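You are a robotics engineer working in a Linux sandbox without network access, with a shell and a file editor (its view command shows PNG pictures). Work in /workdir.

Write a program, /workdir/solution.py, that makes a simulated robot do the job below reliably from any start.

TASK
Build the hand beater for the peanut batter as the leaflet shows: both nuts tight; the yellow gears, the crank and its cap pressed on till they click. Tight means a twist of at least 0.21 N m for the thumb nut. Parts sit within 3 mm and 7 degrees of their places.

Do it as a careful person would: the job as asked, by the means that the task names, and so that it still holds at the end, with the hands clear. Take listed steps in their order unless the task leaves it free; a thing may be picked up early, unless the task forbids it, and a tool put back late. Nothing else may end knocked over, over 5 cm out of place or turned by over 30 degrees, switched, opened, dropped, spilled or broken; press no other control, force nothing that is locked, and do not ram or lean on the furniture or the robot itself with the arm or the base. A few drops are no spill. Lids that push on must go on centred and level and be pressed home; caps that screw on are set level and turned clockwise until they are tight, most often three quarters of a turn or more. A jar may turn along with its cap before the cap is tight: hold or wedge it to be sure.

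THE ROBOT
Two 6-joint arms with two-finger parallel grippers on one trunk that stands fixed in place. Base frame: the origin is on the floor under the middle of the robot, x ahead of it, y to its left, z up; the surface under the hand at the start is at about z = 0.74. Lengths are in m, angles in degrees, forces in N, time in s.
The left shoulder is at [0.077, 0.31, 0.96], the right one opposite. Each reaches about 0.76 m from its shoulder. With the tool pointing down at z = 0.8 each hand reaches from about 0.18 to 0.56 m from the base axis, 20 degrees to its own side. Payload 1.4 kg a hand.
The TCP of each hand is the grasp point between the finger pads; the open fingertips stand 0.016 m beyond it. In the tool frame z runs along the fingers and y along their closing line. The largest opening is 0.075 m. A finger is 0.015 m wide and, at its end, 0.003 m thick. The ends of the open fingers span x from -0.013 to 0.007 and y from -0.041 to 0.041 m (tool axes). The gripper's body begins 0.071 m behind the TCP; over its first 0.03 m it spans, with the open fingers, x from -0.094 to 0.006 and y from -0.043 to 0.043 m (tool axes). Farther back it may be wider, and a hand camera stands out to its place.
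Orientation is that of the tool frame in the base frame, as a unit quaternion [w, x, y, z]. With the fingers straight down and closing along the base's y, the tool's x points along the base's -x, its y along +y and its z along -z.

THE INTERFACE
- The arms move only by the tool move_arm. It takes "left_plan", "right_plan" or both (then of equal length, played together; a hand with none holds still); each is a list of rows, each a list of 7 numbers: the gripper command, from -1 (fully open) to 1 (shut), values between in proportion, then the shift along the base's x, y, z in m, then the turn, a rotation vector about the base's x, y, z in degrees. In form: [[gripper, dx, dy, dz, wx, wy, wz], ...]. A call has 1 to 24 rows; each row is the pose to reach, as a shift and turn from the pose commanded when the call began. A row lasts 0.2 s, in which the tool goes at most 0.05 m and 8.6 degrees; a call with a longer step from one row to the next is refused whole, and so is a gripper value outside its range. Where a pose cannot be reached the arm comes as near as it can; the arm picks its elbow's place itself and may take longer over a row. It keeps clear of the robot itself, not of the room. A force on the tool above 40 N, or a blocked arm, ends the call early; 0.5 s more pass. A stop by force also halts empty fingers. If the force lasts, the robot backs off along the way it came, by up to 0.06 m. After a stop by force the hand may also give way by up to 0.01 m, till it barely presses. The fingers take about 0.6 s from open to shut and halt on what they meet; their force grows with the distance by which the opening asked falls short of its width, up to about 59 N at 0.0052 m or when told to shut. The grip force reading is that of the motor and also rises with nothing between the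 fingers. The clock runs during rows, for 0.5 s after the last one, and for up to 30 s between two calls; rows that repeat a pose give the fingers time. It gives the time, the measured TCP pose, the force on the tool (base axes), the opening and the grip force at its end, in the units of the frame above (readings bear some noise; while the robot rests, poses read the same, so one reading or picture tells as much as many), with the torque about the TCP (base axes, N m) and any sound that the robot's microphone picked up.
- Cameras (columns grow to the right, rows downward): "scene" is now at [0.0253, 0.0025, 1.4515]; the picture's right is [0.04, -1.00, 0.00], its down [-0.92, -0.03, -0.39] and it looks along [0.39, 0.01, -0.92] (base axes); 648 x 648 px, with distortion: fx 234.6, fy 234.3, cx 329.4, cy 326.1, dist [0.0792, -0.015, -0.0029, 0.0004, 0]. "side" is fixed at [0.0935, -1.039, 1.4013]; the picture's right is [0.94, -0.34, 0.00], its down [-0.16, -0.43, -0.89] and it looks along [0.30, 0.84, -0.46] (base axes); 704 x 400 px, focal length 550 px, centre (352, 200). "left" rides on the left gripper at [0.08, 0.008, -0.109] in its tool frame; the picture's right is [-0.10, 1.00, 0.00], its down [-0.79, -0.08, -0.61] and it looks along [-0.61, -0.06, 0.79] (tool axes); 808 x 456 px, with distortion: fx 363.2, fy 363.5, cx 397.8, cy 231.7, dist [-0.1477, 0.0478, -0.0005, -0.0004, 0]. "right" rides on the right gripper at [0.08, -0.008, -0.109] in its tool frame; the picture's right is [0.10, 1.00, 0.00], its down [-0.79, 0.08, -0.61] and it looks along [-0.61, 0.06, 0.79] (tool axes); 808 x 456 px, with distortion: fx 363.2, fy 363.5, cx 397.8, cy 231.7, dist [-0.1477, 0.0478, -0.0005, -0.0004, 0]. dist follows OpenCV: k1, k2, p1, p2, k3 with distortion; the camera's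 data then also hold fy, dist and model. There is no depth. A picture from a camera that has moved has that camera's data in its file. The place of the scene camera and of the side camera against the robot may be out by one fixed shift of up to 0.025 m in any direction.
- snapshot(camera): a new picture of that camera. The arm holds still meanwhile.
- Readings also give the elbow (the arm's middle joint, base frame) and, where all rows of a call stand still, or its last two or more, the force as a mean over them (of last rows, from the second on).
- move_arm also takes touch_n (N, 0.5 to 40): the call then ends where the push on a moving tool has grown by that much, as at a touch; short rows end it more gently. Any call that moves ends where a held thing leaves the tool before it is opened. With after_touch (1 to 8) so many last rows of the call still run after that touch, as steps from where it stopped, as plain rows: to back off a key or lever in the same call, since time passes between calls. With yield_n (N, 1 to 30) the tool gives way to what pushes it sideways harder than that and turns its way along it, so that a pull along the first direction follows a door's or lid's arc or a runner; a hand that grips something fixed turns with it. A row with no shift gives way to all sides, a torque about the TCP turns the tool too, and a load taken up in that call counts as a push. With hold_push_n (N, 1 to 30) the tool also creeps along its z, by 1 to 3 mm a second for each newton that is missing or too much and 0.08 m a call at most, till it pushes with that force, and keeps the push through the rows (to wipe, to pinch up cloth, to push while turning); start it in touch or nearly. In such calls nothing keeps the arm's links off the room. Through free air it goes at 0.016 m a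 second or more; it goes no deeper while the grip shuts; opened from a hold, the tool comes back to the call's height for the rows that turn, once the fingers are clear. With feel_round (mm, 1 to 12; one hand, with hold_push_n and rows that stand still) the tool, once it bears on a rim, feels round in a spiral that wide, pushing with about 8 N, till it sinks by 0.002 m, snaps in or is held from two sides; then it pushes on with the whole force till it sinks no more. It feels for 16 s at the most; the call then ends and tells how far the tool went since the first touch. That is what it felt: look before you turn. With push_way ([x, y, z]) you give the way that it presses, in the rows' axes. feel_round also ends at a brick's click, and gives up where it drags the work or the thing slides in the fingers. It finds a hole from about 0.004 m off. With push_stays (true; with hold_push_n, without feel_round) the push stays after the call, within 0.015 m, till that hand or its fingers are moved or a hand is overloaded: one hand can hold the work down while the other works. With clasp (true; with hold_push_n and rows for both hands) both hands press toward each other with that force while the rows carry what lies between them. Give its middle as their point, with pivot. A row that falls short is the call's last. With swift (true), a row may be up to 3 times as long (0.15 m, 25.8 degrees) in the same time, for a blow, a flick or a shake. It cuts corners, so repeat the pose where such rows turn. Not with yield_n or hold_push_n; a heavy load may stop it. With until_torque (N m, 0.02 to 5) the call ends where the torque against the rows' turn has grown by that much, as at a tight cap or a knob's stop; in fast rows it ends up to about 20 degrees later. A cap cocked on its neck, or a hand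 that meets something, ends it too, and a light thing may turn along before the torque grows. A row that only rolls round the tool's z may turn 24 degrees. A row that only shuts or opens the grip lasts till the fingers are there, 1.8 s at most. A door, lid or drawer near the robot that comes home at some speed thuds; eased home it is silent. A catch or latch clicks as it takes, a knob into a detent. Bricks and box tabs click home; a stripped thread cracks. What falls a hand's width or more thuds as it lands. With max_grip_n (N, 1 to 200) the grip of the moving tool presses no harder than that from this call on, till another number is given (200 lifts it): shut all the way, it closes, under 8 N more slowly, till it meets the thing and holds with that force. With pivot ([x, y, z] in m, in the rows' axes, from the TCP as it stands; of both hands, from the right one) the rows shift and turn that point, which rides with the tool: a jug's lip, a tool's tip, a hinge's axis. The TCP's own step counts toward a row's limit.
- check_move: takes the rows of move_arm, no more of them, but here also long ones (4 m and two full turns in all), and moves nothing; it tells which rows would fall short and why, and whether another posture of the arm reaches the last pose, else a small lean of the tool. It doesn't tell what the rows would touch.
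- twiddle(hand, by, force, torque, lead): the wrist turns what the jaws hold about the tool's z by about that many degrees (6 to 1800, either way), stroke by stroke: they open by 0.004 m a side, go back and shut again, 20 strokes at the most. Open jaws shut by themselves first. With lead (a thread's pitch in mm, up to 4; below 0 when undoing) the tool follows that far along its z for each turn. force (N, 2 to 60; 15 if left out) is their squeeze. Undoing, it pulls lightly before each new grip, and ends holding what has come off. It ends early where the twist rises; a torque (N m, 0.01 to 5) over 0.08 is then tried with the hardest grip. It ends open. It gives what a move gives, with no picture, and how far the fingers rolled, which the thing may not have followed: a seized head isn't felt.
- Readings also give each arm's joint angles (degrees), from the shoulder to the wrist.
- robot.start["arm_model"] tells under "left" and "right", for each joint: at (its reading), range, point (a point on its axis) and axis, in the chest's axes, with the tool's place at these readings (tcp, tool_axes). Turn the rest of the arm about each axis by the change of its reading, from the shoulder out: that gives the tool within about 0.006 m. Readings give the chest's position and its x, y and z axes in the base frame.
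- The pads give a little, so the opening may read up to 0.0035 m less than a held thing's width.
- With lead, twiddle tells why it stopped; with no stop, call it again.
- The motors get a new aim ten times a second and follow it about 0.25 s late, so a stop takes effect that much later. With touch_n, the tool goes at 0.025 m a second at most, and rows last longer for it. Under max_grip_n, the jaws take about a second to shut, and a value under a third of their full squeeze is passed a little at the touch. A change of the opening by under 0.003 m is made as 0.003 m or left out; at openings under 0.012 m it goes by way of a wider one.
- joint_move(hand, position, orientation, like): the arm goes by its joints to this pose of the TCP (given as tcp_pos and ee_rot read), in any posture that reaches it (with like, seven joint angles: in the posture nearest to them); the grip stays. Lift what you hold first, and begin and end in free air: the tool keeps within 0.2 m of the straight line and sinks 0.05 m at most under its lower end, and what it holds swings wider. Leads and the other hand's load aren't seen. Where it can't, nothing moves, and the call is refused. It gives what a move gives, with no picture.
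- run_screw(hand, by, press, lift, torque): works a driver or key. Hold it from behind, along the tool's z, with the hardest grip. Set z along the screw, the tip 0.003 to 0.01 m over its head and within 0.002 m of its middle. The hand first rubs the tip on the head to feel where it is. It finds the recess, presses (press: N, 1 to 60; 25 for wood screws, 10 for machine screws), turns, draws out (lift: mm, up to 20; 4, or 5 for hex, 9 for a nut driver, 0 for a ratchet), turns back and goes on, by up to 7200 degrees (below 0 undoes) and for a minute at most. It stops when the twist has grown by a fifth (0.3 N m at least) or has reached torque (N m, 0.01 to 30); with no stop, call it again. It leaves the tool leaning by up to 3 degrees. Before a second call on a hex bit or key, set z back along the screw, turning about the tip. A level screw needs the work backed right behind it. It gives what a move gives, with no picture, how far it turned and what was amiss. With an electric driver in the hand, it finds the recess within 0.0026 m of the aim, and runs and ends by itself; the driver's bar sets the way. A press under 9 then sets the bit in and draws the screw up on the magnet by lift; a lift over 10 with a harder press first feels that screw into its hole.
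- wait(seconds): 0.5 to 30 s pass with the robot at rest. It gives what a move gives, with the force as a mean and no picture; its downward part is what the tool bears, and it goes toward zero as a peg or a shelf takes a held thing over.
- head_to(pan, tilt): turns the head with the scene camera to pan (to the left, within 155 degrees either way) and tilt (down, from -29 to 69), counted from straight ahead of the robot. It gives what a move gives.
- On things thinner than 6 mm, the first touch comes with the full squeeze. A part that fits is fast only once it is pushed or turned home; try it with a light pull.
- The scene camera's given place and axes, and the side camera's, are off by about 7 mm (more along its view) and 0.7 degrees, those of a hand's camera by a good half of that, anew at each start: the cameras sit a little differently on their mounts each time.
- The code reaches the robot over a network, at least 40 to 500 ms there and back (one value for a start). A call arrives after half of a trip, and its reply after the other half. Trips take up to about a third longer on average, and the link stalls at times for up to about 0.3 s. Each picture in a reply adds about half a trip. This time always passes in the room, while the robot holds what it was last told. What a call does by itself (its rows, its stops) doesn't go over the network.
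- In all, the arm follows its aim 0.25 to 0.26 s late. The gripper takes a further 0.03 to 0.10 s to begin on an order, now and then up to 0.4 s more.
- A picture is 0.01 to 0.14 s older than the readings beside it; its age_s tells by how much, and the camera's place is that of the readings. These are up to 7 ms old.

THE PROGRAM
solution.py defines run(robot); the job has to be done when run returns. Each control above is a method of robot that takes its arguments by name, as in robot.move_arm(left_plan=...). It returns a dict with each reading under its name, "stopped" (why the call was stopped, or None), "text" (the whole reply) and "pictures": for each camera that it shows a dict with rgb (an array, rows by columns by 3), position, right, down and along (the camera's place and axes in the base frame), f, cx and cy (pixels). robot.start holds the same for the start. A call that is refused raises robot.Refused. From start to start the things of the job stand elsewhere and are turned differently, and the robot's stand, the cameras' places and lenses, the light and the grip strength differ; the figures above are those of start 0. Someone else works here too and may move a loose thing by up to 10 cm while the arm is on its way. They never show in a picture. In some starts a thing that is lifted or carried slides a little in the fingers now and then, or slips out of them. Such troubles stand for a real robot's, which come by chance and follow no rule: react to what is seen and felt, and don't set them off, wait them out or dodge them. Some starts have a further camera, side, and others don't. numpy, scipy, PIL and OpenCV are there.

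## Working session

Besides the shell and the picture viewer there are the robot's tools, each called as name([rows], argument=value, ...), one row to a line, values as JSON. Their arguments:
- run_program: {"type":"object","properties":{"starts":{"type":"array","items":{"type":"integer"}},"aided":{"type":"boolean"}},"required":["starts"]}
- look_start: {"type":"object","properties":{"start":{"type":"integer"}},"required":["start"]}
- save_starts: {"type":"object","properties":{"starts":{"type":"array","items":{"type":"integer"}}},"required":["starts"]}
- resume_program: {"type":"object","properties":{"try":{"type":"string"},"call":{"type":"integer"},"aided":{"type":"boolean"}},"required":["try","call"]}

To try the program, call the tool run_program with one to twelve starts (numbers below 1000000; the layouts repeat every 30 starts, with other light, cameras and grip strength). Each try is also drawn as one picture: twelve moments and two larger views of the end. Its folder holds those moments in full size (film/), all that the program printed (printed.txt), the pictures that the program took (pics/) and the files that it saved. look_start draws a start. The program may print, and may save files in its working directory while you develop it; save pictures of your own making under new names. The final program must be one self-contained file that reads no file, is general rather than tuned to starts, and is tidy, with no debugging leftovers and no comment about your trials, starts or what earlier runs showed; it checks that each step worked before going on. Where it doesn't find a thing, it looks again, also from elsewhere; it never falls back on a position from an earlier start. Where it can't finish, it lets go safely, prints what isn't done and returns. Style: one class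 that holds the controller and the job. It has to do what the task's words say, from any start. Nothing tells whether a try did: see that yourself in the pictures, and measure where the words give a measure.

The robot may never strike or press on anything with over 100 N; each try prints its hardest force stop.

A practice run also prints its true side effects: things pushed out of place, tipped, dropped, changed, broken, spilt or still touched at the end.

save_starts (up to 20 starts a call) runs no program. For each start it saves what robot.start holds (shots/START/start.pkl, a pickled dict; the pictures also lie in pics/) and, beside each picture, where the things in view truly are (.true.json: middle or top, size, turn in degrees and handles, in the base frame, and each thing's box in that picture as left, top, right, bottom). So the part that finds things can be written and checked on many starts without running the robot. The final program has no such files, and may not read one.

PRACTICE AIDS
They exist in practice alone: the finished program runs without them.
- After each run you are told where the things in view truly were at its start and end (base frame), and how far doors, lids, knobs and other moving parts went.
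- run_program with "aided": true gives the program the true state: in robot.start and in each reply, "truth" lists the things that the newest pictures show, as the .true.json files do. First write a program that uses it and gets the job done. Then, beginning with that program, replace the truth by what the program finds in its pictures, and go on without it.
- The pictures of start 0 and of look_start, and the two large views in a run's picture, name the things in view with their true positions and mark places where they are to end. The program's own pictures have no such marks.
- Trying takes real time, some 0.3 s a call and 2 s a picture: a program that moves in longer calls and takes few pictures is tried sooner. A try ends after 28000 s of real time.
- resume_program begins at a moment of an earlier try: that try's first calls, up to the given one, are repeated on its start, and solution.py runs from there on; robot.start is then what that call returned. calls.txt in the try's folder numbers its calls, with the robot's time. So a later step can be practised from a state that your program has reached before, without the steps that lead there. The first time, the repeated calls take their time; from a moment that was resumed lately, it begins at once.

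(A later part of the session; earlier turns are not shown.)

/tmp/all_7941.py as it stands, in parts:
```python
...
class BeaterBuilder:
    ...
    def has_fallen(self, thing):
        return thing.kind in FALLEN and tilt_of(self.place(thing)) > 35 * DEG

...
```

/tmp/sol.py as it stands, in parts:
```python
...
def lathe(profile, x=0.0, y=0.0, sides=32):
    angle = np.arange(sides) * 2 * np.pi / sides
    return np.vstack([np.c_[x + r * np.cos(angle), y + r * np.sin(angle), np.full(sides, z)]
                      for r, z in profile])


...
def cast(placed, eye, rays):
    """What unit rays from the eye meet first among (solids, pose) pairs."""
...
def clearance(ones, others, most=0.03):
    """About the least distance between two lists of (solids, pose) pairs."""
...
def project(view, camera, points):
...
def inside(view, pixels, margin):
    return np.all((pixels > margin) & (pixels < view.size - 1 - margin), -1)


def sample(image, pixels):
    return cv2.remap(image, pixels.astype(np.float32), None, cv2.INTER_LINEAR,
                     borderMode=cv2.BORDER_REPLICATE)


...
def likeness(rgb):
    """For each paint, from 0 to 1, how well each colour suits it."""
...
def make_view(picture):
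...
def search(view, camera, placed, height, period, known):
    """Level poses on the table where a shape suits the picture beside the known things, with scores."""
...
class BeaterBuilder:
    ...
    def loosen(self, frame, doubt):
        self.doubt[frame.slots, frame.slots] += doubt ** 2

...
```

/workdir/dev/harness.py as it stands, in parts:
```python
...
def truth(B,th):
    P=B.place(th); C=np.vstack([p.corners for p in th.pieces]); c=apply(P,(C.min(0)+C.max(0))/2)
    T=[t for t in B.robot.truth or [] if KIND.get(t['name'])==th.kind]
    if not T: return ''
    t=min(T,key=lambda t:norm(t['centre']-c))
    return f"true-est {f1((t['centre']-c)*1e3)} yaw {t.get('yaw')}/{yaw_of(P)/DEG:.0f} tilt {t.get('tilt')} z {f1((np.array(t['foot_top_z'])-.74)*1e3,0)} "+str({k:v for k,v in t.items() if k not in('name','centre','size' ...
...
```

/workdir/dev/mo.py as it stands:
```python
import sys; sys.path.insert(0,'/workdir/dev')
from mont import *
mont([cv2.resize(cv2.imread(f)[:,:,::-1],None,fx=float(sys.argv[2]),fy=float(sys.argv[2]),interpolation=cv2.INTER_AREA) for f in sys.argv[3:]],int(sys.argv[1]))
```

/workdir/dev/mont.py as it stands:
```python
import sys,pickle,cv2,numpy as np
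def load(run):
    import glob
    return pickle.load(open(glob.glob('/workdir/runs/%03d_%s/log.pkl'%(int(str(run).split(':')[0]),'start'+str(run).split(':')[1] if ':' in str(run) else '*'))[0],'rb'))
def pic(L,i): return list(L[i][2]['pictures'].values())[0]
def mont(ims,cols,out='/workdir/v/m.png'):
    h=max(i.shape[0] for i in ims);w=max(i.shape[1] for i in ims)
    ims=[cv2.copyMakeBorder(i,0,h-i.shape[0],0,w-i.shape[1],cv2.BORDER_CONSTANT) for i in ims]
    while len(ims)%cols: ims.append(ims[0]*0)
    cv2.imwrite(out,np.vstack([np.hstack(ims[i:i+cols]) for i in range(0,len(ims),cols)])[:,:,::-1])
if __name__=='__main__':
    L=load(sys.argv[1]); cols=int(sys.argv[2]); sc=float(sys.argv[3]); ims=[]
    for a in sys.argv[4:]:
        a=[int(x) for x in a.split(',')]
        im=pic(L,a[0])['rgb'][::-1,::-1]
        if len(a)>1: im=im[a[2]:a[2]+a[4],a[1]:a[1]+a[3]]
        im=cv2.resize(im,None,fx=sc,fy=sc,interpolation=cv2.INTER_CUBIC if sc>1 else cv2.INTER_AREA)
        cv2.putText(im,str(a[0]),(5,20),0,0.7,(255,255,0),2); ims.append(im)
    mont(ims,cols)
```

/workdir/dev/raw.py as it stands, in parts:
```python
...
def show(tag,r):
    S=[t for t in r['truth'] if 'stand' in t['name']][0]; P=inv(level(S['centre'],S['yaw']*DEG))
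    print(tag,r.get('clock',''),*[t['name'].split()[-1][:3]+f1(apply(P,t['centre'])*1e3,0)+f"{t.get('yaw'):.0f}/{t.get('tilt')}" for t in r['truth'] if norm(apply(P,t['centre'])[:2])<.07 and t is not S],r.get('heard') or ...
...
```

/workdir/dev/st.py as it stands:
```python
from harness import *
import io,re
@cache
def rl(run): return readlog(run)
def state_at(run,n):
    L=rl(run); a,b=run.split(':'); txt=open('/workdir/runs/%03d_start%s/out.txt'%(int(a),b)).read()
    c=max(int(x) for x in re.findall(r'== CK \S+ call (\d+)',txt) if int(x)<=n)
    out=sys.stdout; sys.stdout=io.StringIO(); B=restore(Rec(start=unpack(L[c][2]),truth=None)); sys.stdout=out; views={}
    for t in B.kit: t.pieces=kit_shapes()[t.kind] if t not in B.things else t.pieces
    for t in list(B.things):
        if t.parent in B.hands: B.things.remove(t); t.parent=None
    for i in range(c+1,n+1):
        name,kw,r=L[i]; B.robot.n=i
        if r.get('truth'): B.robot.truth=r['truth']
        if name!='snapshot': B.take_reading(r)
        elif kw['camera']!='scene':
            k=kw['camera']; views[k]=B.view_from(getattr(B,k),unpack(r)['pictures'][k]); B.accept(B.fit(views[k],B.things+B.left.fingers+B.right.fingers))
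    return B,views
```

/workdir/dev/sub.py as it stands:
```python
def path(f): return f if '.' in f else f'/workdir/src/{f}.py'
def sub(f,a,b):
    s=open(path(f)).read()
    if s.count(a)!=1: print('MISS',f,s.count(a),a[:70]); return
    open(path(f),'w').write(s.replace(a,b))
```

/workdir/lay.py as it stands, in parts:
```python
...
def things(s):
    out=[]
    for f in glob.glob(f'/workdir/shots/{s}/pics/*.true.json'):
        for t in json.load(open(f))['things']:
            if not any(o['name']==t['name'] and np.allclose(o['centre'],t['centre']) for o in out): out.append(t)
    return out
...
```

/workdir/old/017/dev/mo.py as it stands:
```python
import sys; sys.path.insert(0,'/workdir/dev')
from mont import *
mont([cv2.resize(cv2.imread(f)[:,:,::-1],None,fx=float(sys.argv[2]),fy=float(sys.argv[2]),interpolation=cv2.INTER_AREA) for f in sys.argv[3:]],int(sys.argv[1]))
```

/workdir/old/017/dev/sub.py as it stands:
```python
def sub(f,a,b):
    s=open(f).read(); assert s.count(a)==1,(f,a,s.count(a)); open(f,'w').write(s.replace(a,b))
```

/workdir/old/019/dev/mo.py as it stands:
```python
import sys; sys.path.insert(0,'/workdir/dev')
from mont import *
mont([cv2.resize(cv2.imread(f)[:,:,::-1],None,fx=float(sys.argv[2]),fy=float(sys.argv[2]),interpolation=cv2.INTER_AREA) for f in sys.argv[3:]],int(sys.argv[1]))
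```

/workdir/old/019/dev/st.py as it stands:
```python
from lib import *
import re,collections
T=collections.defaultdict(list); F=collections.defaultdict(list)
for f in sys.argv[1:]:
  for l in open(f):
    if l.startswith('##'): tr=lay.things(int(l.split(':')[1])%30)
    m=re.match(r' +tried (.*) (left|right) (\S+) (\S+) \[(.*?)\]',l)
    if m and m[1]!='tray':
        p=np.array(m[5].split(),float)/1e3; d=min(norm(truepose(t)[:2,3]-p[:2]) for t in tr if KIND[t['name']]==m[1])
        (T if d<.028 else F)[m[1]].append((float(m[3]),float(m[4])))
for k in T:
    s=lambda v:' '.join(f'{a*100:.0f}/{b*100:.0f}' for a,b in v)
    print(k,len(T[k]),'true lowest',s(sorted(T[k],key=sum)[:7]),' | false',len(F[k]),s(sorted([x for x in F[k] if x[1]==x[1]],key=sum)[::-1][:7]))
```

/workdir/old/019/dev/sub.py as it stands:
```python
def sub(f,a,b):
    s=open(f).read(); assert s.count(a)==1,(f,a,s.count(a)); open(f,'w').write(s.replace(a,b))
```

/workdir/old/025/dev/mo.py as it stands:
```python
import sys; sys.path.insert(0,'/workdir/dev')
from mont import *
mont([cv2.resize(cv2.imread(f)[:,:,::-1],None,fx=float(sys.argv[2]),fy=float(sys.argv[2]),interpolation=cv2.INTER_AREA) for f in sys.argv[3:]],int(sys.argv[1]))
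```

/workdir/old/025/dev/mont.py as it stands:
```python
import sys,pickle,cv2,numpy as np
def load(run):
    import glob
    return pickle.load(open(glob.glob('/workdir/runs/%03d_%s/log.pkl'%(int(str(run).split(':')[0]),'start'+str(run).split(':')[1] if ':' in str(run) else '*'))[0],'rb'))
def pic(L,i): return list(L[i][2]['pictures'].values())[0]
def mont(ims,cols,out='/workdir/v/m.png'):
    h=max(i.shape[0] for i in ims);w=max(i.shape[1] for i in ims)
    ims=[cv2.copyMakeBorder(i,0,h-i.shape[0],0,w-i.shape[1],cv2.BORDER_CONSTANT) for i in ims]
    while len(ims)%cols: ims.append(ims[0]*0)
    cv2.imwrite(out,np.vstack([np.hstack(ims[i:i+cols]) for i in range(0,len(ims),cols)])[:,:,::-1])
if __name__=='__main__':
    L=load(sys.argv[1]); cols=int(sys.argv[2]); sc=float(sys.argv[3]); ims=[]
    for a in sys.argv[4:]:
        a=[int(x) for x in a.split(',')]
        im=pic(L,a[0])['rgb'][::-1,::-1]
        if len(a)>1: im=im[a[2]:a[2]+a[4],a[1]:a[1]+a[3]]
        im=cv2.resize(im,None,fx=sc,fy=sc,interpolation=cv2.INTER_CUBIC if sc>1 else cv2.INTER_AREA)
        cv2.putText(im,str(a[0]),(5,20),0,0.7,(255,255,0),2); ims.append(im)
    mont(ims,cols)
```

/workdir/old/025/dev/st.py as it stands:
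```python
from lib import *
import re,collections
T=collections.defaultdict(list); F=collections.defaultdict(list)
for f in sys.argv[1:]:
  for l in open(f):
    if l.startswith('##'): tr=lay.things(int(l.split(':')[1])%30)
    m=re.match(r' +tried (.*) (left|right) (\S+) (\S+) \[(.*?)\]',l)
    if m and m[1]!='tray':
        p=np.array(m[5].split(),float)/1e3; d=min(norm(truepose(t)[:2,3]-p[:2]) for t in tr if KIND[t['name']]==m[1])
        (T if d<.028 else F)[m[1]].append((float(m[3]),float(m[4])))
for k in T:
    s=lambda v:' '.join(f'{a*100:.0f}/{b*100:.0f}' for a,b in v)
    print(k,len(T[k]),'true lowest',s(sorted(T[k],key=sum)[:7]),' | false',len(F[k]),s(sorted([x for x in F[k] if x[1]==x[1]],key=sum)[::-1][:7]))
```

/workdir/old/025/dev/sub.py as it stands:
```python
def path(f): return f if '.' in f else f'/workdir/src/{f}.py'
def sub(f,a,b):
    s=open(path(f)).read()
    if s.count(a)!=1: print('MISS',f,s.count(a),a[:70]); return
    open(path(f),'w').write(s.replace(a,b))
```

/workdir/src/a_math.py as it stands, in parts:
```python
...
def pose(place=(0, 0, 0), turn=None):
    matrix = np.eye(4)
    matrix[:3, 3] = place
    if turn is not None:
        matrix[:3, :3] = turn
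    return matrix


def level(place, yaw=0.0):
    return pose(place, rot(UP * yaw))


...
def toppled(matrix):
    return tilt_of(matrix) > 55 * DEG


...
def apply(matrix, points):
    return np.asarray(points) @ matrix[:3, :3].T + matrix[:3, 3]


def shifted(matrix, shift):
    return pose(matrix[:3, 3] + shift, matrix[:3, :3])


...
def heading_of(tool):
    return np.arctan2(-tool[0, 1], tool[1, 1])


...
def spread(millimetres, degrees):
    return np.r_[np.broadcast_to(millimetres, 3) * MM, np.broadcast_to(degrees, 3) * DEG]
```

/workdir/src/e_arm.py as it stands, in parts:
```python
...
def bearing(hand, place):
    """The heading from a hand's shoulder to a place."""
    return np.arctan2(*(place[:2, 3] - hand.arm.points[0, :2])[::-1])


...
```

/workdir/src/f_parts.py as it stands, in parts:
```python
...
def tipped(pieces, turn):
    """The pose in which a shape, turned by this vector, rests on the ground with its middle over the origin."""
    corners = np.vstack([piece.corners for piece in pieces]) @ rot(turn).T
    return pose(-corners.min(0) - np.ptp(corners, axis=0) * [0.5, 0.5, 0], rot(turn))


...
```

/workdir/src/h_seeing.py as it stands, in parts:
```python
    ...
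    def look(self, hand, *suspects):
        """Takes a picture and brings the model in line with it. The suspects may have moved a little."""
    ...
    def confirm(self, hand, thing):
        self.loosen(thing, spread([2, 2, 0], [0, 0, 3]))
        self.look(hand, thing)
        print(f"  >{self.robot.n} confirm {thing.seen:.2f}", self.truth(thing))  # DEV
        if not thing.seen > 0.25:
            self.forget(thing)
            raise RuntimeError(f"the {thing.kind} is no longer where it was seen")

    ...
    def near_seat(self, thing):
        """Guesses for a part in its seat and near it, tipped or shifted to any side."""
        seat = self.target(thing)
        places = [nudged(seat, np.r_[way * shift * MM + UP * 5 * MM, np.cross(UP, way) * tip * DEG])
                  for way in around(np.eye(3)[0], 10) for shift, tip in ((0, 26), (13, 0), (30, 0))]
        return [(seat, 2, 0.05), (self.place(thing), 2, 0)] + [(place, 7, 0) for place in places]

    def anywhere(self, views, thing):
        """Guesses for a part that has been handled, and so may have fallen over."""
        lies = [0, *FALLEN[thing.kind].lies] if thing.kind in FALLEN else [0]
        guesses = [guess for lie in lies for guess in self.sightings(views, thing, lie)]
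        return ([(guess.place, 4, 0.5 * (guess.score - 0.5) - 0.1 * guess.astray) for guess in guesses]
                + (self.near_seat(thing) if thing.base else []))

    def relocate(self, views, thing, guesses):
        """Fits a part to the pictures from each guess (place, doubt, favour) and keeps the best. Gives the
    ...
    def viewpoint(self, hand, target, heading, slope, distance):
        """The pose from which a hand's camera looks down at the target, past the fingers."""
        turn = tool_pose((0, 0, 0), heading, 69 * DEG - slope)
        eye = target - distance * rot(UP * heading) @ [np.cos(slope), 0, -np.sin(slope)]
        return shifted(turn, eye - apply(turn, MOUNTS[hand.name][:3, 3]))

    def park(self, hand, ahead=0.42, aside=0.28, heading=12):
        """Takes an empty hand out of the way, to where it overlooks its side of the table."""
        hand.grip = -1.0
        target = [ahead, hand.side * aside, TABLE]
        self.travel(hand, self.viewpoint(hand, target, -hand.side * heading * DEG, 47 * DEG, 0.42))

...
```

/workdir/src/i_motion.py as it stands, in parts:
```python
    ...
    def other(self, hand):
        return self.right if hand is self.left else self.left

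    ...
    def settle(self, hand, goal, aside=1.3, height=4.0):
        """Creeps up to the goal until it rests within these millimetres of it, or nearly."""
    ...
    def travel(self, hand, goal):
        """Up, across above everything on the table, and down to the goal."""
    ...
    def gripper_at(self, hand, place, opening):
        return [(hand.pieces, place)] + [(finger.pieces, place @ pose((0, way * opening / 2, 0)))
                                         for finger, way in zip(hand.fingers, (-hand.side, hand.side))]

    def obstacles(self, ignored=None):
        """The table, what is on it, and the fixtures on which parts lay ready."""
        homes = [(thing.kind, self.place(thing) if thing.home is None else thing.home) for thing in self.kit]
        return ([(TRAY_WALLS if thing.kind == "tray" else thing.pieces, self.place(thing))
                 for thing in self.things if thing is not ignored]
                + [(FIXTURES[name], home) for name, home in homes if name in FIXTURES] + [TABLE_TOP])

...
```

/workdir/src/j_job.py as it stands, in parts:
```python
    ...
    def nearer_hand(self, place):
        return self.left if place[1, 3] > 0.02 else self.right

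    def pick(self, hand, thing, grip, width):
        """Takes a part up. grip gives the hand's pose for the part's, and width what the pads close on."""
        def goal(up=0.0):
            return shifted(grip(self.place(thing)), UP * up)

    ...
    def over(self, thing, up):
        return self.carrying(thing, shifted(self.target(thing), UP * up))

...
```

```bash
cd /workdir; cat > /tmp/g.py <<'E'
import sys; sys.path.insert(0,'/workdir/dev')
from lib import *
import json
for s in sys.argv[1:]:
    print(s); last={}
    for f in sorted(glob.glob(f'/workdir/runs/026_start{s}/pics/*.json')):
        n,c=os.path.basename(f)[:-5].split('_')
        if c not in MOUNTS: continue
        j=json.load(open(f)); T=pose(j['position'],np.array([j['right'],j['down'],j['along']]).T)@inv(MOUNTS[c]); p=apply(T,PAD)
        if abs(p[1])>.17 and p[2]<.89 and 40<int(n)<110: print(n,c[0],(p*1e3).round(),end=' | ')
    print()
E
python /tmp/g.py 107 116
```

```text
107
050 l [451. 264. 867.] | 052 l [450. 267. 835.] | 055 l [448. 267. 817.] | 058 l [445. 268. 836.] | 081 l [509. 264. 861.] | 083 l [509. 266. 833.] | 086 l [508. 267. 814.] | 090 l [508. 267. 832.] | 109 r [ 609. -189.  827.] | 
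116
049 l [461. 258. 858.] | 051 l [459. 259. 825.] | 056 l [458. 259. 806.] | 059 l [454. 259. 825.] | 083 l [520. 256. 858.] | 085 l [519. 265. 825.] | 087 l [517. 265. 807.] | 091 l [515. 265. 823.] | 
```

```bash
cd /workdir; sed -i 's/40<int(n)<110/120<int(n)<230/; s/p\[2\]<.89/p[2]<.92/; s/abs(p\[1\])>.17/abs(p[1])>.1/' /tmp/g.py; python /tmp/g.py 107 116
```

```text
107
139 l [600. 334. 894.] | 141 l [602. 334. 864.] | 145 l [601. 334. 844.] | 175 l [600. 265. 894.] | 177 l [601. 266. 866.] | 180 l [600. 267. 845.] | 198 l [598. 269. 893.] | 200 l [599. 265. 860.] | 202 l [600. 265. 844.] | 223 l [503. 102. 856.] | 226 l [504. 102. 891.] | 229 r [ 386. -183.  817.] | 
116
140 l [610. 268. 888.] | 142 l [607. 269. 855.] | 145 l [609. 271. 838.] | 148 l [608. 272. 910.] | 201 l [685. 131. 880.] | 203 l [685. 131. 880.] | 205 l [685. 131. 880.] | 218 l [602. 334. 884.] | 220 l [601. 337. 855.] | 223 l [602. 337. 837.] | 226 l [602. 337. 912.] | 
```

```bash
cd /workdir; python dev/mo.py 2 0.8 runs/026_start107/pics/177_left.png runs/026_start107/pics/180_left.png runs/026_start107/pics/202_left.png runs/026_start116/pics/201_left.png
```

```text
(no output)
```

View /workdir/v/m.png

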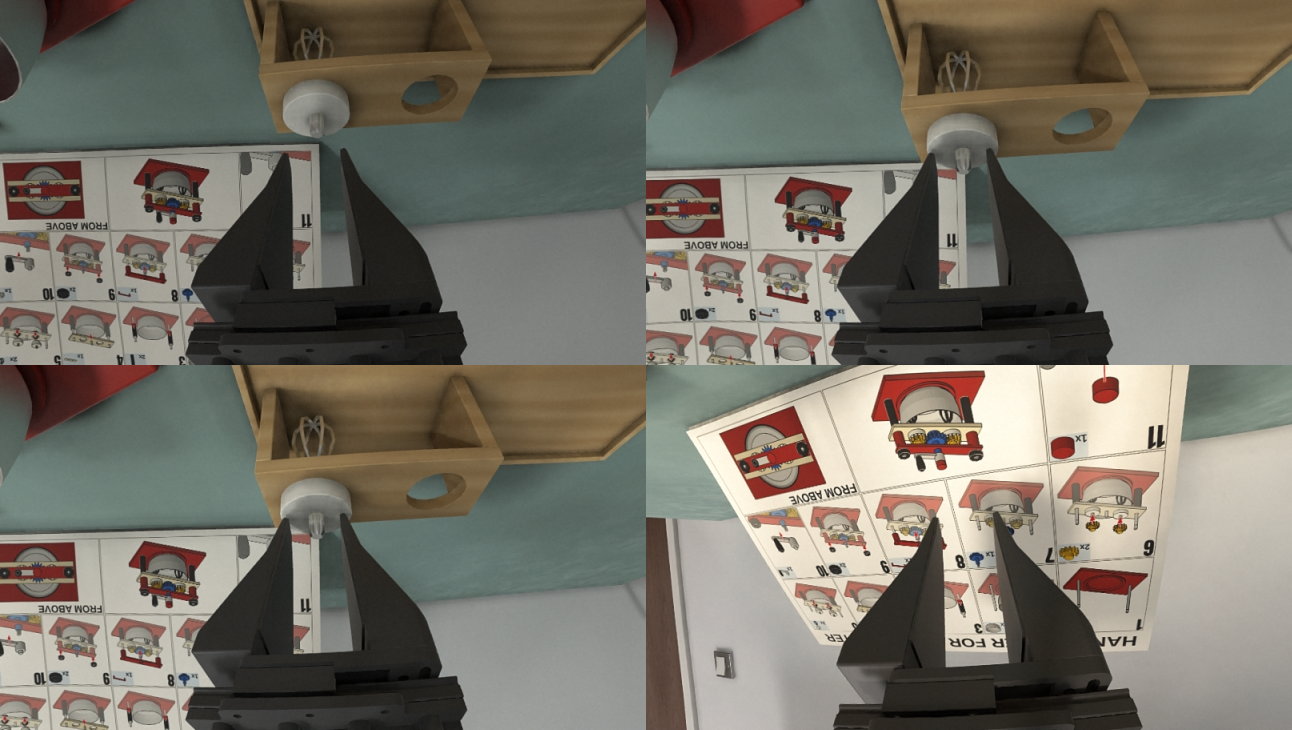

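```bash
cd /workdir; cat lay.py | head -30; python - <<'E'
import lay,numpy as np,collections
D=collections.defaultdict(list)
for s in range(30):
    for t in lay.things(s): D[t['name']].append([*t['centre'],*t['size'],t.get('yaw') or 0])
np.set_printoptions(precision=3,suppress=True,linewidth=200)
for k,v in D.items(): v=np.array(v); print(k,len(v),v.min(0),v.max(0))
E
```

```text
import json,glob,pickle,numpy as np
def things(s):
    out=[]
    for f in glob.glob(f'/workdir/shots/{s}/pics/*.true.json'):
        for t in json.load(open(f))['things']:
            if not any(o['name']==t['name'] and np.allclose(o['centre'],t['centre']) for o in out): out.append(t)
    return out
if __name__=='__main__':
  for s in range(30):
    T=things(s); d=pickle.load(open(f'shots/{s}/start.pkl','rb'))
    print(s,len(T),d['left_tcp_pos'],d['right_tcp_pos'],d['head pan, tilt'],d['chest position'],list(d['pictures']))
    for t in sorted(T,key=lambda t:t['name']):
        if s in(1,2) or t['name'] in('beater stand','gear tray','beater bowl') or t['name'] not in [q['name'] for q in things(0)]: print('    ',t['name'],t['centre'],t['size'],t['yaw'],t['foot_top_z'])
beater stand 30 [   0.451    0.004    0.808    0.2      0.14     0.137 -108.   ] [  0.507   0.094   0.808   0.2     0.14    0.137 -69.   ]
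beater bowl 30 [  0.361   0.3     0.778   0.124   0.124   0.06  -94.   ] [  0.428   0.391   0.778   0.124   0.124   0.06  -83.   ]
gear deck 30 [  0.551  -0.261   0.771   0.188   0.052   0.026 -94.   ] [  0.608  -0.19    0.771   0.188   0.052   0.026 -88.   ]
spacer sleeve 60 [  0.395   0.189   0.781   0.018   0.018   0.066 -94.   ] [  0.523   0.288   0.781   0.018   0.018   0.066 -83.   ]
beater whisk 60 [  0.545   0.183   0.795   0.037   0.037   0.086 -94.   ] [  0.613   0.355   0.795   0.037   0.037   0.086 -83.   ]
large gear 30 [  0.409  -0.187   0.778   0.049   0.049   0.061 -94.   ] [  0.465  -0.125   0.778   0.049   0.049   0.061 -88.   ]
gear bridge 30 [  0.476  -0.256   0.767   0.184   0.028   0.038 -94.   ] [  0.533  -0.19    0.767   0.184   0.028   0.038 -88.   ]
small gear 60 [  0.333  -0.241   0.758   0.033   0.033   0.02  -94.   ] [  0.391  -0.115   0.758   0.033   0.033   0.02  -88.   ]
thumb nut 60 [  0.332  -0.371   0.755   0.028   0.028   0.014 -94.   ] [  0.39   -0.255   0.755   0.028   0.028   0.014 -88.   ]
beater crank 30 [  0.408  -0.295   0.767   0.068   0.021   0.038 -94.   ] [  0.464  -0.233   0.767   0.068   0.021   0.038 -88.   ]
hub cap 30 [  0.407  -0.376   0.755   0.021   0.021   0.014 -94.   ] [  0.464  -0.315   0.755   0.021   0.021   0.014 -88.   ]
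gear tray 11 [  0.447  -0.274   0.749   0.28    0.32    0.018 -94.   ] [  0.499  -0.21    0.749   0.28    0.32    0.018 -90.   ]
whisk tray 19 [  0.436   0.29    0.778   0.28    0.32    0.076 -94.   ] [  0.503   0.387   0.778   0.28    0.32    0.076 -83.   ]
```

View /workdir/runs/026_start116/pics/000_scene.png

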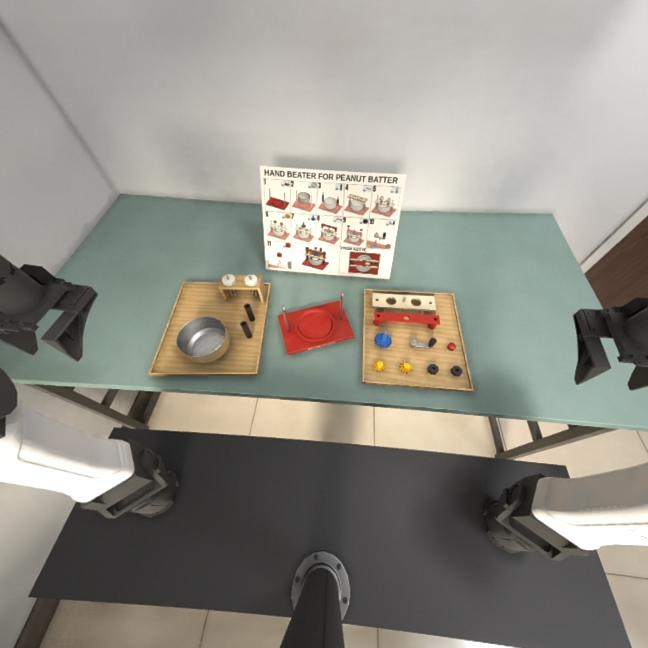

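```bash
cd /workdir; cat > /tmp/g.py <<'E'
import sys; sys.path.insert(0,'/workdir/dev')
from lib import *
import json
for d in sorted(glob.glob('/workdir/runs/02[56]_start*')):
    s=int(d.split('start')[-1]); T=lay.things(s%30); st=[t for t in T if t['name']=='beater stand'][0]['centre']; br=[t for t in T if t['name']=='hub cap'][0]['centre']; o=f'{s}'
    for f in sorted(glob.glob(d+'/pics/*t.json'))[2:4]:
        j=json.load(open(f)); v=make_view({**j,'rgb':cv2.imread(f[:-4]+'png')[:,:,::-1]})
        for p in([st[0]+.23,st[1],.81],[st[0]-.12,st[1],.74],[br[0],br[1],.748]):
            ring=project(v,v.told,lathe([(25,0)])*MM+p)
            L=likeness(sample(v.smooth,ring[None])); o+=f'  {L[WOOD].mean():.2f}/{L[TEAL].mean():.2f}' if inside(v,ring,2).all() else '      -    '
        o+=' |'
    print(o)
E
python /tmp/g.py
```

```text
60  0.00/0.00  0.00/1.00  0.99/0.00 |  0.03/0.00  0.09/0.76  1.00/0.00 |
61  0.16/0.00  0.00/1.00  0.47/0.27 |  0.00/0.00  0.00/1.00  1.00/0.00 |
62  0.46/0.00  0.00/1.00  0.74/0.00 |  0.05/0.00  0.00/1.00  0.89/0.00 |
63  0.01/0.00  0.00/1.00  0.80/0.00 |  0.00/0.61  0.02/0.84  1.00/0.00 |
64  0.44/0.00  0.00/0.37  0.73/0.00 |  0.00/0.11  0.04/0.55  1.00/0.00 |
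65  0.45/0.00  0.00/0.56  0.78/0.00 |  0.00/0.00  0.02/0.15  0.86/0.00 |
66  0.57/0.00  0.00/1.00  1.00/0.00 |  0.00/0.19  0.02/0.41  1.00/0.00 |
67  0.31/0.00  0.12/0.76  0.00/0.79 |  0.07/0.00  0.05/0.82  0.84/0.00 |
68  0.00/0.00  0.00/1.00  0.84/0.00 |  0.01/0.00  0.00/1.00  1.00/0.00 |
69  0.34/0.00  0.00/0.88  0.65/0.00 |  0.17/0.00  0.00/1.00  0.88/0.00 |
77  0.01/0.00  0.00/1.00  0.76/0.00 |  0.00/0.00  0.00/1.00  0.95/0.00 |
86  0.04/0.00  0.00/1.00  0.84/0.00 |  0.00/0.00  0.03/0.24  0.89/0.00 |
100  0.92/0.00  0.00/0.17  0.47/0.05 |  0.09/0.00  0.00/1.00  1.00/0.00 |
101  0.13/0.00  0.00/1.00  0.45/0.37 |  0.00/0.25  0.00/1.00  0.91/0.00 |
102  0.28/0.00  0.00/1.00  1.00/0.00 |  0.00/0.03  0.00/1.00  0.86/0.00 |
103  0.35/0.00  0.00/0.60  1.00/0.00 |  0.00/0.00  0.00/0.90  1.00/0.00 |
104  0.00/0.00  0.00/1.00  0.89/0.00 |  0.00/0.02  0.00/1.00  0.84/0.00 |
105  0.00/0.00  0.00/1.00  0.91/0.00 |  0.00/0.00  0.00/1.00  0.88/0.00 |
106  0.00/0.36  0.00/1.00  0.84/0.00 |  0.00/0.10  0.00/1.00  0.81/0.00 |
107  0.03/0.00  0.00/1.00  0.86/0.00 |  0.00/0.04  0.00/1.00  0.98/0.00 |
108  0.07/0.00  0.00/1.00  0.71/0.00 |  0.00/0.38  0.00/1.00  0.88/0.00 |
109  0.14/0.00  0.00/1.00  0.31/0.62 |  0.11/0.00  0.00/1.00  0.88/0.00 |
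110  0.00/0.00  0.00/1.00  0.54/0.00 |  0.00/0.00  0.00/0.98  0.72/0.10 |
116  0.19/0.00  0.00/1.00  0.85/0.00 |  0.06/0.00  0.13/0.00  0.89/0.00 |
```

```bash
cd /workdir; grep -B1 "no longer where" runs/0[12]*/out.txt | grep forget | grep -v 027_ | cut -c1-140; python dev/mo.py 4 0.5 $(for s in 100 101 102 103 104 105 106 107; do echo runs/026_start$s/pics/000_scene.png; done)
```

```text
runs/019_start40/out.txt-  > forget sleeve true-est [-12.1 1.8 -0.0] yaw -90.0/-84 tilt 0 z [8 74] 
runs/019_start56/out.txt-  > forget nut true-est [-8.5 49.6 -0.4] yaw -90.0/-89 tilt 0 z [8 22] 
runs/025_start64/out.txt-  > forget bowl true-est [76.5 -26.3 -0.4] yaw -92.0/-94 tilt 0 z [8 68] 
runs/025_start65/out.txt-  > forget bowl true-est [-23.2 52.9 -0.0] yaw -88.0/-92 tilt 0 z [8 68] 
runs/025_start66/out.txt-  > forget bowl true-est [64.4 -7.1 -0.4] yaw -90.0/-92 tilt 0 z [8 68] 
runs/025_start86/out.txt-  > forget bridge true-est [-9.1 -11.4 -6.1] yaw -85.0/-82 tilt 85 z [5 36] 
runs/025_start86/out.txt-  > forget bridge true-est [-12.5 -13.5 -5.5] yaw -85.0/-85 tilt 85 z [5 36] 
runs/025_start86/out.txt-  > forget bridge true-est [-12.9 -14.4 -5.6] yaw -85.0/-85 tilt 85 z [5 36] 
runs/025_start86/out.txt-  > forget bridge true-est [-13.6 -14.7 -5.6] yaw -85.0/-85 tilt 85 z [5 36] 
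runs/025_start86/out.txt-  > forget bridge true-est [-14.0 -16.3 -5.6] yaw -85.0/-84 tilt 85 z [5 36] 
runs/025_start86/out.txt-  > forget bridge true-est [-14.0 -15.5 -5.6] yaw -85.0/-84 tilt 85 z [5 36] 
runs/025_start86/out.txt-  > forget bridge true-est [-14.3 -16.5 -5.6] yaw -85.0/-84 tilt 85 z [5 36] 
runs/025_start86/out.txt-  > forget bridge true-est [-14.7 -17.3 -5.7] yaw -85.0/-84 tilt 85 z [5 36] 
runs/025_start86/out.txt-  > forget bridge true-est [-15.0 -16.8 -5.6] yaw -85.0/-84 tilt 85 z [5 36] 
runs/025_start86/out.txt-  > forget bridge true-est [-15.5 -18.9 -5.7] yaw -85.0/-84 tilt 85 z [5 36] 
runs/025_start86/out.txt-  > forget bridge true-est [-15.3 -17.1 -5.7] yaw -85.0/-84 tilt 85 z [5 36] 
runs/025_start86/out.txt-  > forget bridge true-est [-15.4 -18.2 -5.7] yaw -85.0/-84 tilt 85 z [5 36] 
runs/025_start86/out.txt-  > forget bridge true-est [-15.4 -19.4 -5.6] yaw -85.0/-84 tilt 85 z [5 36] 
runs/025_start86/out.txt-  > forget bridge true-est [-15.7 -18.7 -5.6] yaw -85.0/-84 tilt 85 z [5 36] 
runs/025_start86/out.txt-  > forget bridge true-est [-15.9 -19.5 -5.7] yaw -85.0/-84 tilt 85 z [5 36] 
runs/025_start86/out.txt-  > forget bridge true-est [-15.8 -20.4 -5.7] yaw -85.0/-84 tilt 85 z [5 36] 
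runs/025_start86/out.txt-  > forget bridge true-est [-16.1 -19.7 -5.7] yaw -85.0/-84 tilt 85 z [5 36] 
```

View /workdir/v/m.png

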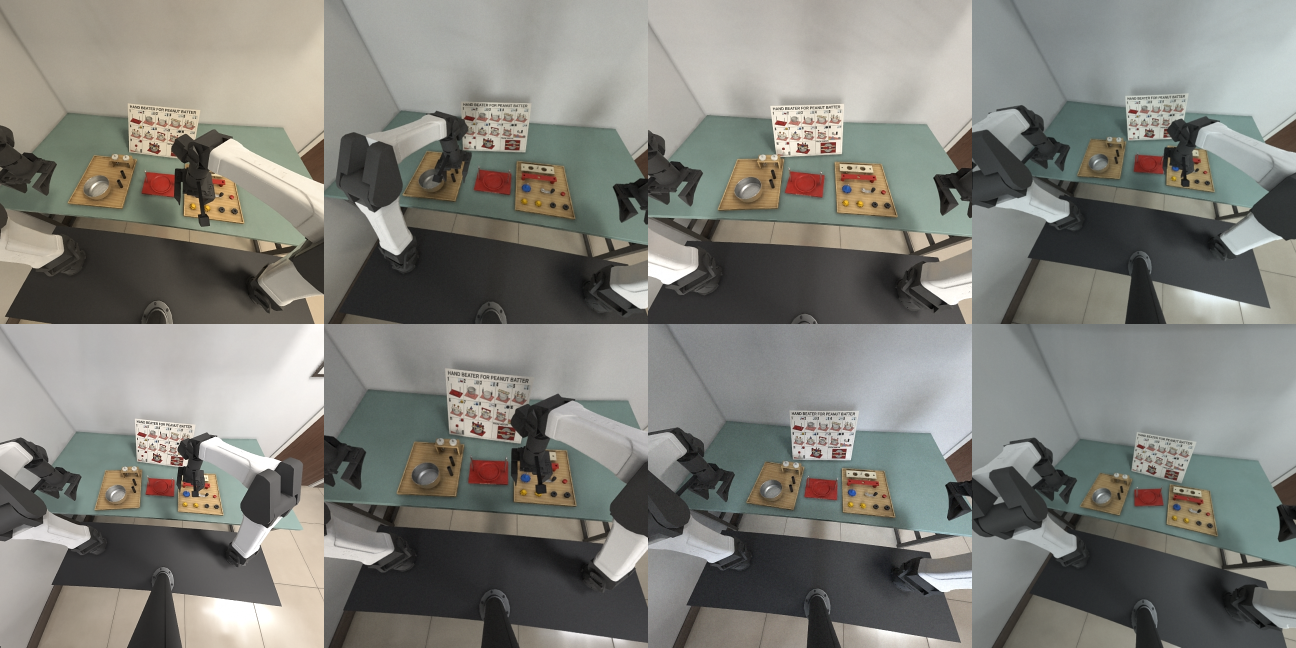

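```bash
cd /workdir/dev; cp -r ../src ../old/src_027; cat > /tmp/e.py <<'E'
from sub import sub
sub('h_seeing','''    def confirm(self, hand, thing):
        self.loosen(thing, spread([2, 2, 0], [0, 0, 3]))
        self.look(hand, thing)
''','''    def confirm(self, hand, thing, least=0.25):
        """Makes sure that a thing is still in its place: this share of its outline has to show."""
        lying, thing.support = toppled(self.place(thing)), 0.5
        self.loosen(thing, spread([2, 2, 0], [0, 0, 3]) / (1 + lying))
        self.look(hand, thing)
''')
sub('h_seeing','if not thing.seen > 0.25:','if thing.seen < (0.07 if lying else least):')
sub('j_job','''        self.settle(hand, goal(), 1.5, 1.5)
        self.confirm(hand, thing)
''','''        self.settle(hand, goal(), 1.5, 1.5)
        self.confirm(hand, thing, 0.15)
''')
sub('h_seeing','''        """The places on the trays and the table where a thing, tipped over by this angle, may be."""
''','''        """The places on the trays and the table where a thing, tipped over by this angle, may be. What
        seems to lie beyond the trays, or to hang beside them, is a drawing on the leaflet."""
''')
sub('h_seeing','''        guesses = []
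        for view in views:
            camera = self.place(view.camera)
            for score, place in search(view, camera, shape, TABLE + height, period, known):
                ray, astray = gap(place, camera)[:3], thing.kind in PARTS and not self.over_tray(place)
                guesses.append(Rec(place=shifted(place, -TRAY_FLOOR * astray * ray / ray[2]) @ lying,
                                   score=score, distance=norm(ray), astray=astray, view=view))
        return guesses

    def over_tray(self, place):
        trays = [(thing.pieces, self.place(thing)) for thing in self.things if thing.kind == "tray"]
        return cast(trays, place[:3, 3] + UP, -UP[None]).owner[0] >= 0
''','''        guesses, trays = [], self.trays() if thing.kind in PARTS else []
        for view in views:
            camera = self.place(view.camera)
            for score, place in search(view, camera, shape, TABLE + height, period, known):
                ray, astray = gap(place, camera)[:3], bool(trays) and not self.over_tray(place)
                if not (astray and (height > 50 * MM or place[0, 3] > self.corners(trays)[:, 0].max())):
                    guesses.append(Rec(place=shifted(place, -TRAY_FLOOR * astray * ray / ray[2]) @ lying,
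                                       score=score, ray=ray, astray=astray, view=view))
        return guesses

    def trays(self):
        return [thing for thing in self.things if thing.kind == "tray"]

    def over_tray(self, place):
        trays = [(tray.pieces, self.place(tray)) for tray in self.trays()]
        return cast(trays, place[:3, 3] + UP, -UP[None]).owner[0] >= 0
''')
sub('h_seeing','0.6 * guess.distance - guess.score','0.6 * norm(guess.ray) - guess.score')
sub('h_seeing','''        """Guesses for a part that has been handled, and so may have fallen over."""
        lies = [0, *FALLEN[thing.kind].lies] if thing.kind in FALLEN else [0]
        guesses = [guess for lie in lies for guess in self.sightings(views, thing, lie)]
        return ([(guess.place, 4, 0.5 * (guess.score - 0.5) - 0.1 * guess.astray) for guess in guesses]
                + (self.near_seat(thing) if thing.base else []))
''','''        """Guesses for a part that has been handled, and so may have fallen over, or onto something."""
        lies = [0, *FALLEN[thing.kind].lies] if thing.kind in FALLEN else [0]
        sightings = [guess for lie in lies for guess in self.sightings(views, thing, lie)]
        guesses = self.near_seat(thing) if thing.base else []
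        for rank, guess in enumerate(sorted(sightings, key=lambda guess: -guess.score)):
            favour, up = 0.5 * (guess.score - 0.5) - 0.05 * guess.astray, guess.ray / guess.ray[2]
            guesses.append((guess.place, 4, favour))
            guesses += [(shifted(guess.place, up * rise * MM), 7, favour - 0.07)
                        for rise in (-9, 9, 17)[guess.astray:] if rank < 5]
        return guesses

    def every_way(self, thing):
        """Guesses for a fallen part where it is, with each of its sides up and turned every way."""
        corners = self.corners([thing])
        spot = corners.min(0) + np.ptp(corners, axis=0) * [0.5, 0.5, 0]
        return [(self.place(thing), 5, 0.01)] + [(level(spot, yaw) @ tipped(thing.pieces, (lie, 0, 0)), 5, 0)
                                                 for lie in (0, *FALLEN[thing.kind].lies) for yaw in CIRCLE[::3]]
''')
sub('j_job','''        if thing.home is None:
            thing.home = self.place(thing)
''','''        thing.berth = self.place(thing)
        if thing.home is None:
            thing.home = thing.berth
''')
sub('j_job','''        if name in FALLEN and toppled(self.place(thing)):
''','''        if name in FALLEN and thing.home is not None and self.has_fallen(thing):
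''')
sub('j_job','''        spots = [apply(self.place(tray), (x, y, TRAY_FLOOR)) for tray in self.things if tray.kind == "tray"
''','''        spots = [apply(self.place(tray), (x, y, TRAY_FLOOR)) for tray in self.trays()
''')
sub('j_job','thing.home if place is None else place)','thing.berth if place is None else place)')
sub('j_job','''    def turn_over(self, thing):
''','''    def has_fallen(self, thing):
        """Looks from close by at how a part lies."""
        place = self.place(thing)
        hand = self.nearer_hand(place)
        self.park(self.other(hand))
        self.travel(hand, self.viewpoint(hand, place[:3, 3], bearing(hand, place), 52 * DEG, 0.23))
        self.relocate([self.look(hand), self.look(self.other(hand))], thing, self.every_way(thing))
        return toppled(self.place(thing))

    def turn_over(self, thing):
''')
sub('j_job','''- 0.2 * toppled(berth), hold))''','''- 0.2 * toppled(berth), hold, berth))''')
sub('j_job','''        _, hold = max(plans, key=lambda entry: entry[0])
        self.patience -= 1
        self.park(self.other(hand))
        self.pick(hand, thing, lambda place: place @ hold, fall.width)
''','''        _, hold, berth = max(plans, key=lambda entry: entry[0])
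        self.patience -= 1
        self.pick(hand, thing, lambda place: shifted(place @ hold, UP * 2 * MM), fall.width)
        thing.berth = berth
''')
sub('d_shapes','box(-94, -45, -42, 24, -72, -55)','box(-99, -45, -42, 24, -72, -55)')
sub('d_shapes','box(-94, -60, -24, -4, -66, -55)','box(-99, -60, -24, -4, -66, -55)')
E
python /tmp/e.py; cat t6b.py | head -30
```

```text
import sys,glob
if sys.argv[1]=='old':
    _g=glob.glob; glob.glob=lambda p:_g(p.replace('/workdir/src/','/workdir/old/026/src/'))
from lib import *
import io
out=sys.stdout
for s in map(int,sys.argv[2:]):
    sys.stdout=io.StringIO()
    B=BeaterBuilder(Rec(start=pickle.load(open(f'/workdir/shots/{s}/start.pkl','rb'))))
    for t in lay.things(s):
        th=[x for x in B.kit if x.kind==KIND[t['name']] and x not in B.things][0]; B.anchor(th,None,truepose(t),U); B.things.append(th); th.support=1
    B.things=[t for t in B.things if t.kind!='tray']
    for th,k,o in((B.kit[1],'bridge',(.02,-.033,-.008)),(B.kit[2],'bowl',(.005,.075,-.008))): B.anchor(th,None,B.place(B.find(k))@pose(o),U); B.things.append(th)
    S=B.place(B.stand); o=f'{s}'
    for k,sp in PARTS.items():
        for seat in sp.seats:
            th=B.find(k); h=B.nearer_hand(B.place(th)); th.home=B.place(th)
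            sl,a,b=B.plan(h,th,S@seat)
            o+=f' {k[:2]}{sl[0]/DEG:.0f}'+(f'R{sl[1]/DEG:.0f}' if sl[1] else '')+f',{a/DEG:.0f},{b/DEG:.0f}'
            B.anchor(th,B.stand,S@seat,U)
    print(o,file=out,flush=True)Traceback (most recent call last):
  File "/tmp/e.py", line 1, in <module>
    from sub import sub
ModuleNotFoundError: No module named 'sub'
```

```bash
cd /workdir/dev; cat >> /tmp/e.py <<'E'
sub('j_job','''        if name in FALLEN and thing.home is not None and self.has_fallen(thing):
            return self.turn_over(thing)
''','''        if name in FALLEN and thing.home is not None and self.place(thing)[2, 3] < TABLE + 60 * MM:
            self.examine(thing)
        if name in FALLEN and toppled(self.place(thing)):
            return self.turn_over(thing)
''')
s=open('/workdir/src/j_job.py').read(); a=s.index('    def has_fallen'); b=s.index('    def turn_over')
open('/workdir/src/j_job.py','w').write(s[:a]+'''    def examine(self, thing):
        """Looks from close by at how a part has come to lie."""
        place = self.place(thing)
        hand = self.nearer_hand(place)
        goals = [self.viewpoint(hand, place[:3, 3], bearing(hand, place), 52 * DEG, far) for far in (0.22, 0.28, 0.36)]
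        self.park(self.other(hand))
        self.travel(hand, max(goals, key=lambda goal: clearance(self.gripper_at(hand, goal, 0.075), self.obstacles())))
        self.relocate([self.look(hand), self.look(self.other(hand))], thing, self.every_way(thing))

'''+s[b:])
sub('j_job','''        self.patience -= 1
        self.pick(''','''        self.patience -= 1
        self.park(self.other(hand))
        self.pick(''')
E
PYTHONPATH=. python /tmp/e.py; (python t6b.py old 3 7 11 > /tmp/a.txt &  python t6b.py new 3 7 11 > /tmp/b.txt; wait); diff /tmp/a.txt /tmp/b.txt; cat /tmp/b.txt; grep -n "CK\|DROP\|Setback" ../runs/027_start63/out.txt | cut -c1-70 | tr '\n' ';' | sed 's/clock [0-9.]* pics [0-9]*//g; s/[0-9]*:==//g'
```

```text
3 bo25,-0,-45 sl25,-15,-75 sl25,-0,-75 de30,30,29 wh25,-0,-30 wh25,-0,-30 ye30,30,59 ye25,15,44 bl25,30,49 br35,90,89 nu40,23,45 nu25,-23,30 cr30,30,29 ca30,0,45
7 bo25,-0,-45 sl35,-15,-75 sl25,-15,-75 de30,15,18 wh30,-0,-30 wh30,-0,-30 ye30,15,48 ye25,15,18 bl25,15,38 br40,86,89 nu40,-27,45 nu25,19,30 cr30,15,18 ca30,-15,45
11 bo25,-0,-45 sl30,-0,-60 sl25,-0,-75 de30,30,30 wh30,-0,-30 wh30,-0,-30 ye35,30,30 ye25,15,15 bl30,30,50 br40,90,90 nu40,23,45 nu25,-23,30 cr30,30,30 ca30,0,45
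 CK 13 call 47 ; DROP sleeve;104:Setback: the sleeve is not in the fingers; CK setback call 63 ; CK 12 call 94 ;184:Setback: the sleeve is nowhere to be seen; CK setback call 130 ;221:Setback: the sleeve is nowhere to be seen; CK setback call 166 ;258:Setback: the sleeve is nowhere to be seen; CK setback call 202 ; DROP whisk;284:Setback: the whisk is not in the fingers; CK setback call 221 ;322:Setback: the left hand does not get to its place; CK setback call 244 ; CK 12 call 267 ; DROP yellow gear;413:Setback: the yellow gear is not in the fingers; CK setback call 308 ;442:Setback: the yellow gear is no longer where it was seen; CK setback call 324 ;470:Setback: the yellow gear is no longer where it was seen; CK setback call 337 ;494:Setback: the yellow gear is no longer where it was seen; CK setback call 348 ;518:Setback: the yellow gear is no longer where it was seen; CK setback call 359 ;525:Setback: the blue gear is no longer where it was seen; CK setback call 362 ; DROP bridge;556:Setback: the bridge is not in the fingers; CK setback call 383 ;577:Setback: the fallen bridge lies out of reach; CK setback call 394 ;590:Setback: the fallen bridge lies out of reach; CK setback call 400 ;600:Setback: the fallen bridge lies out of reach; CK setback call 406 ;612:Setback: the fallen bridge lies out of reach; CK setback call 412 ; DROP nut;633:Setback: the nut is not in the fingers; CK setback call 427 ; DROP crank;684:Setback: the crank is not in the fingers; CK setback call 467 ; CK 12 call 489 ; DROP cap;773:Setback: the cap is not in the fingers; CK setback call 526 ; CK 12 call 550 ;827:Setback: the right hand does not get to its place; CK setback call 562 ;845:Setback: the cap is no longer where it was seen; CK setback call 571 ; CK 12 call 587 ; CK 12 call 638 ;
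```

```bash
cd /workdir/dev; cat > /tmp/t1.py <<'E'
from st import *
for n in (100,105,110,115):
    B,V=state_at('27:63',n); th=[t for t in B.kit if t.kind=='sleeve' and t not in B.things][0]; t0=time.time()
    print(n,rl('27:63')[n][1],th.base is not None); vs=list(V.values()); print(B.relocate(vs,th,B.anywhere(vs,th)),B.truth(th),time.time()-t0)
E
cat > /tmp/t2.py <<'E'
from st import *
B,V=state_at('27:63',393); th=[t for t in B.kit if t.kind=='bridge'][0]; vs=list(V.values()); print(B.relocate(vs,th,B.anywhere(vs,th)),B.place(th)); B.things.append(th)
B.pick=B.park=lambda *a:0
b=B.berth
def berth(h,t,hold):
    r=b(h,t,hold); G=B.place(t)@hold; print('hold',heading_of(G)/DEG,np.arcsin(-G[2,0])/DEG,r is not None); return r
B.berth=berth
B.turn_over(th)
E
(PYTHONPATH=. python /tmp/t1.py > /tmp/a.txt 2>&1 & PYTHONPATH=. python /tmp/t2.py > /tmp/b.txt 2>&1; wait); cut -c1-170 /tmp/a.txt /tmp/b.txt | tail -70
```

```text
Traceback (most recent call last):
  File "/tmp/t1.py", line 1, in <module>
    from st import *
  File "/workdir/dev/st.py", line 1, in <module>
    from harness import *
  File "/workdir/dev/harness.py", line 1, in <module>
    from lib import *
  File "/workdir/dev/lib.py", line 7, in <module>
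    exec(compile(_src,_fn,'exec'))
    ~~~~^^^^^^^^^^^^^^^^^^^^^^^^^^
  File "/tmp/all_9074.py", line 5, in <module>
    import cv2
ModuleNotFoundError: No module named 'cv2'
Traceback (most recent call last):
  File "/tmp/t2.py", line 1, in <module>
    from st import *
  File "/workdir/dev/st.py", line 1, in <module>
    from harness import *
  File "/workdir/dev/harness.py", line 1, in <module>
    from lib import *
  File "/workdir/dev/lib.py", line 7, in <module>
    exec(compile(_src,_fn,'exec'))
    ~~~~^^^^^^^^^^^^^^^^^^^^^^^^^^
  File "/tmp/all_9075.py", line 5, in <module>
    import cv2
ModuleNotFoundError: No module named 'cv2'
```

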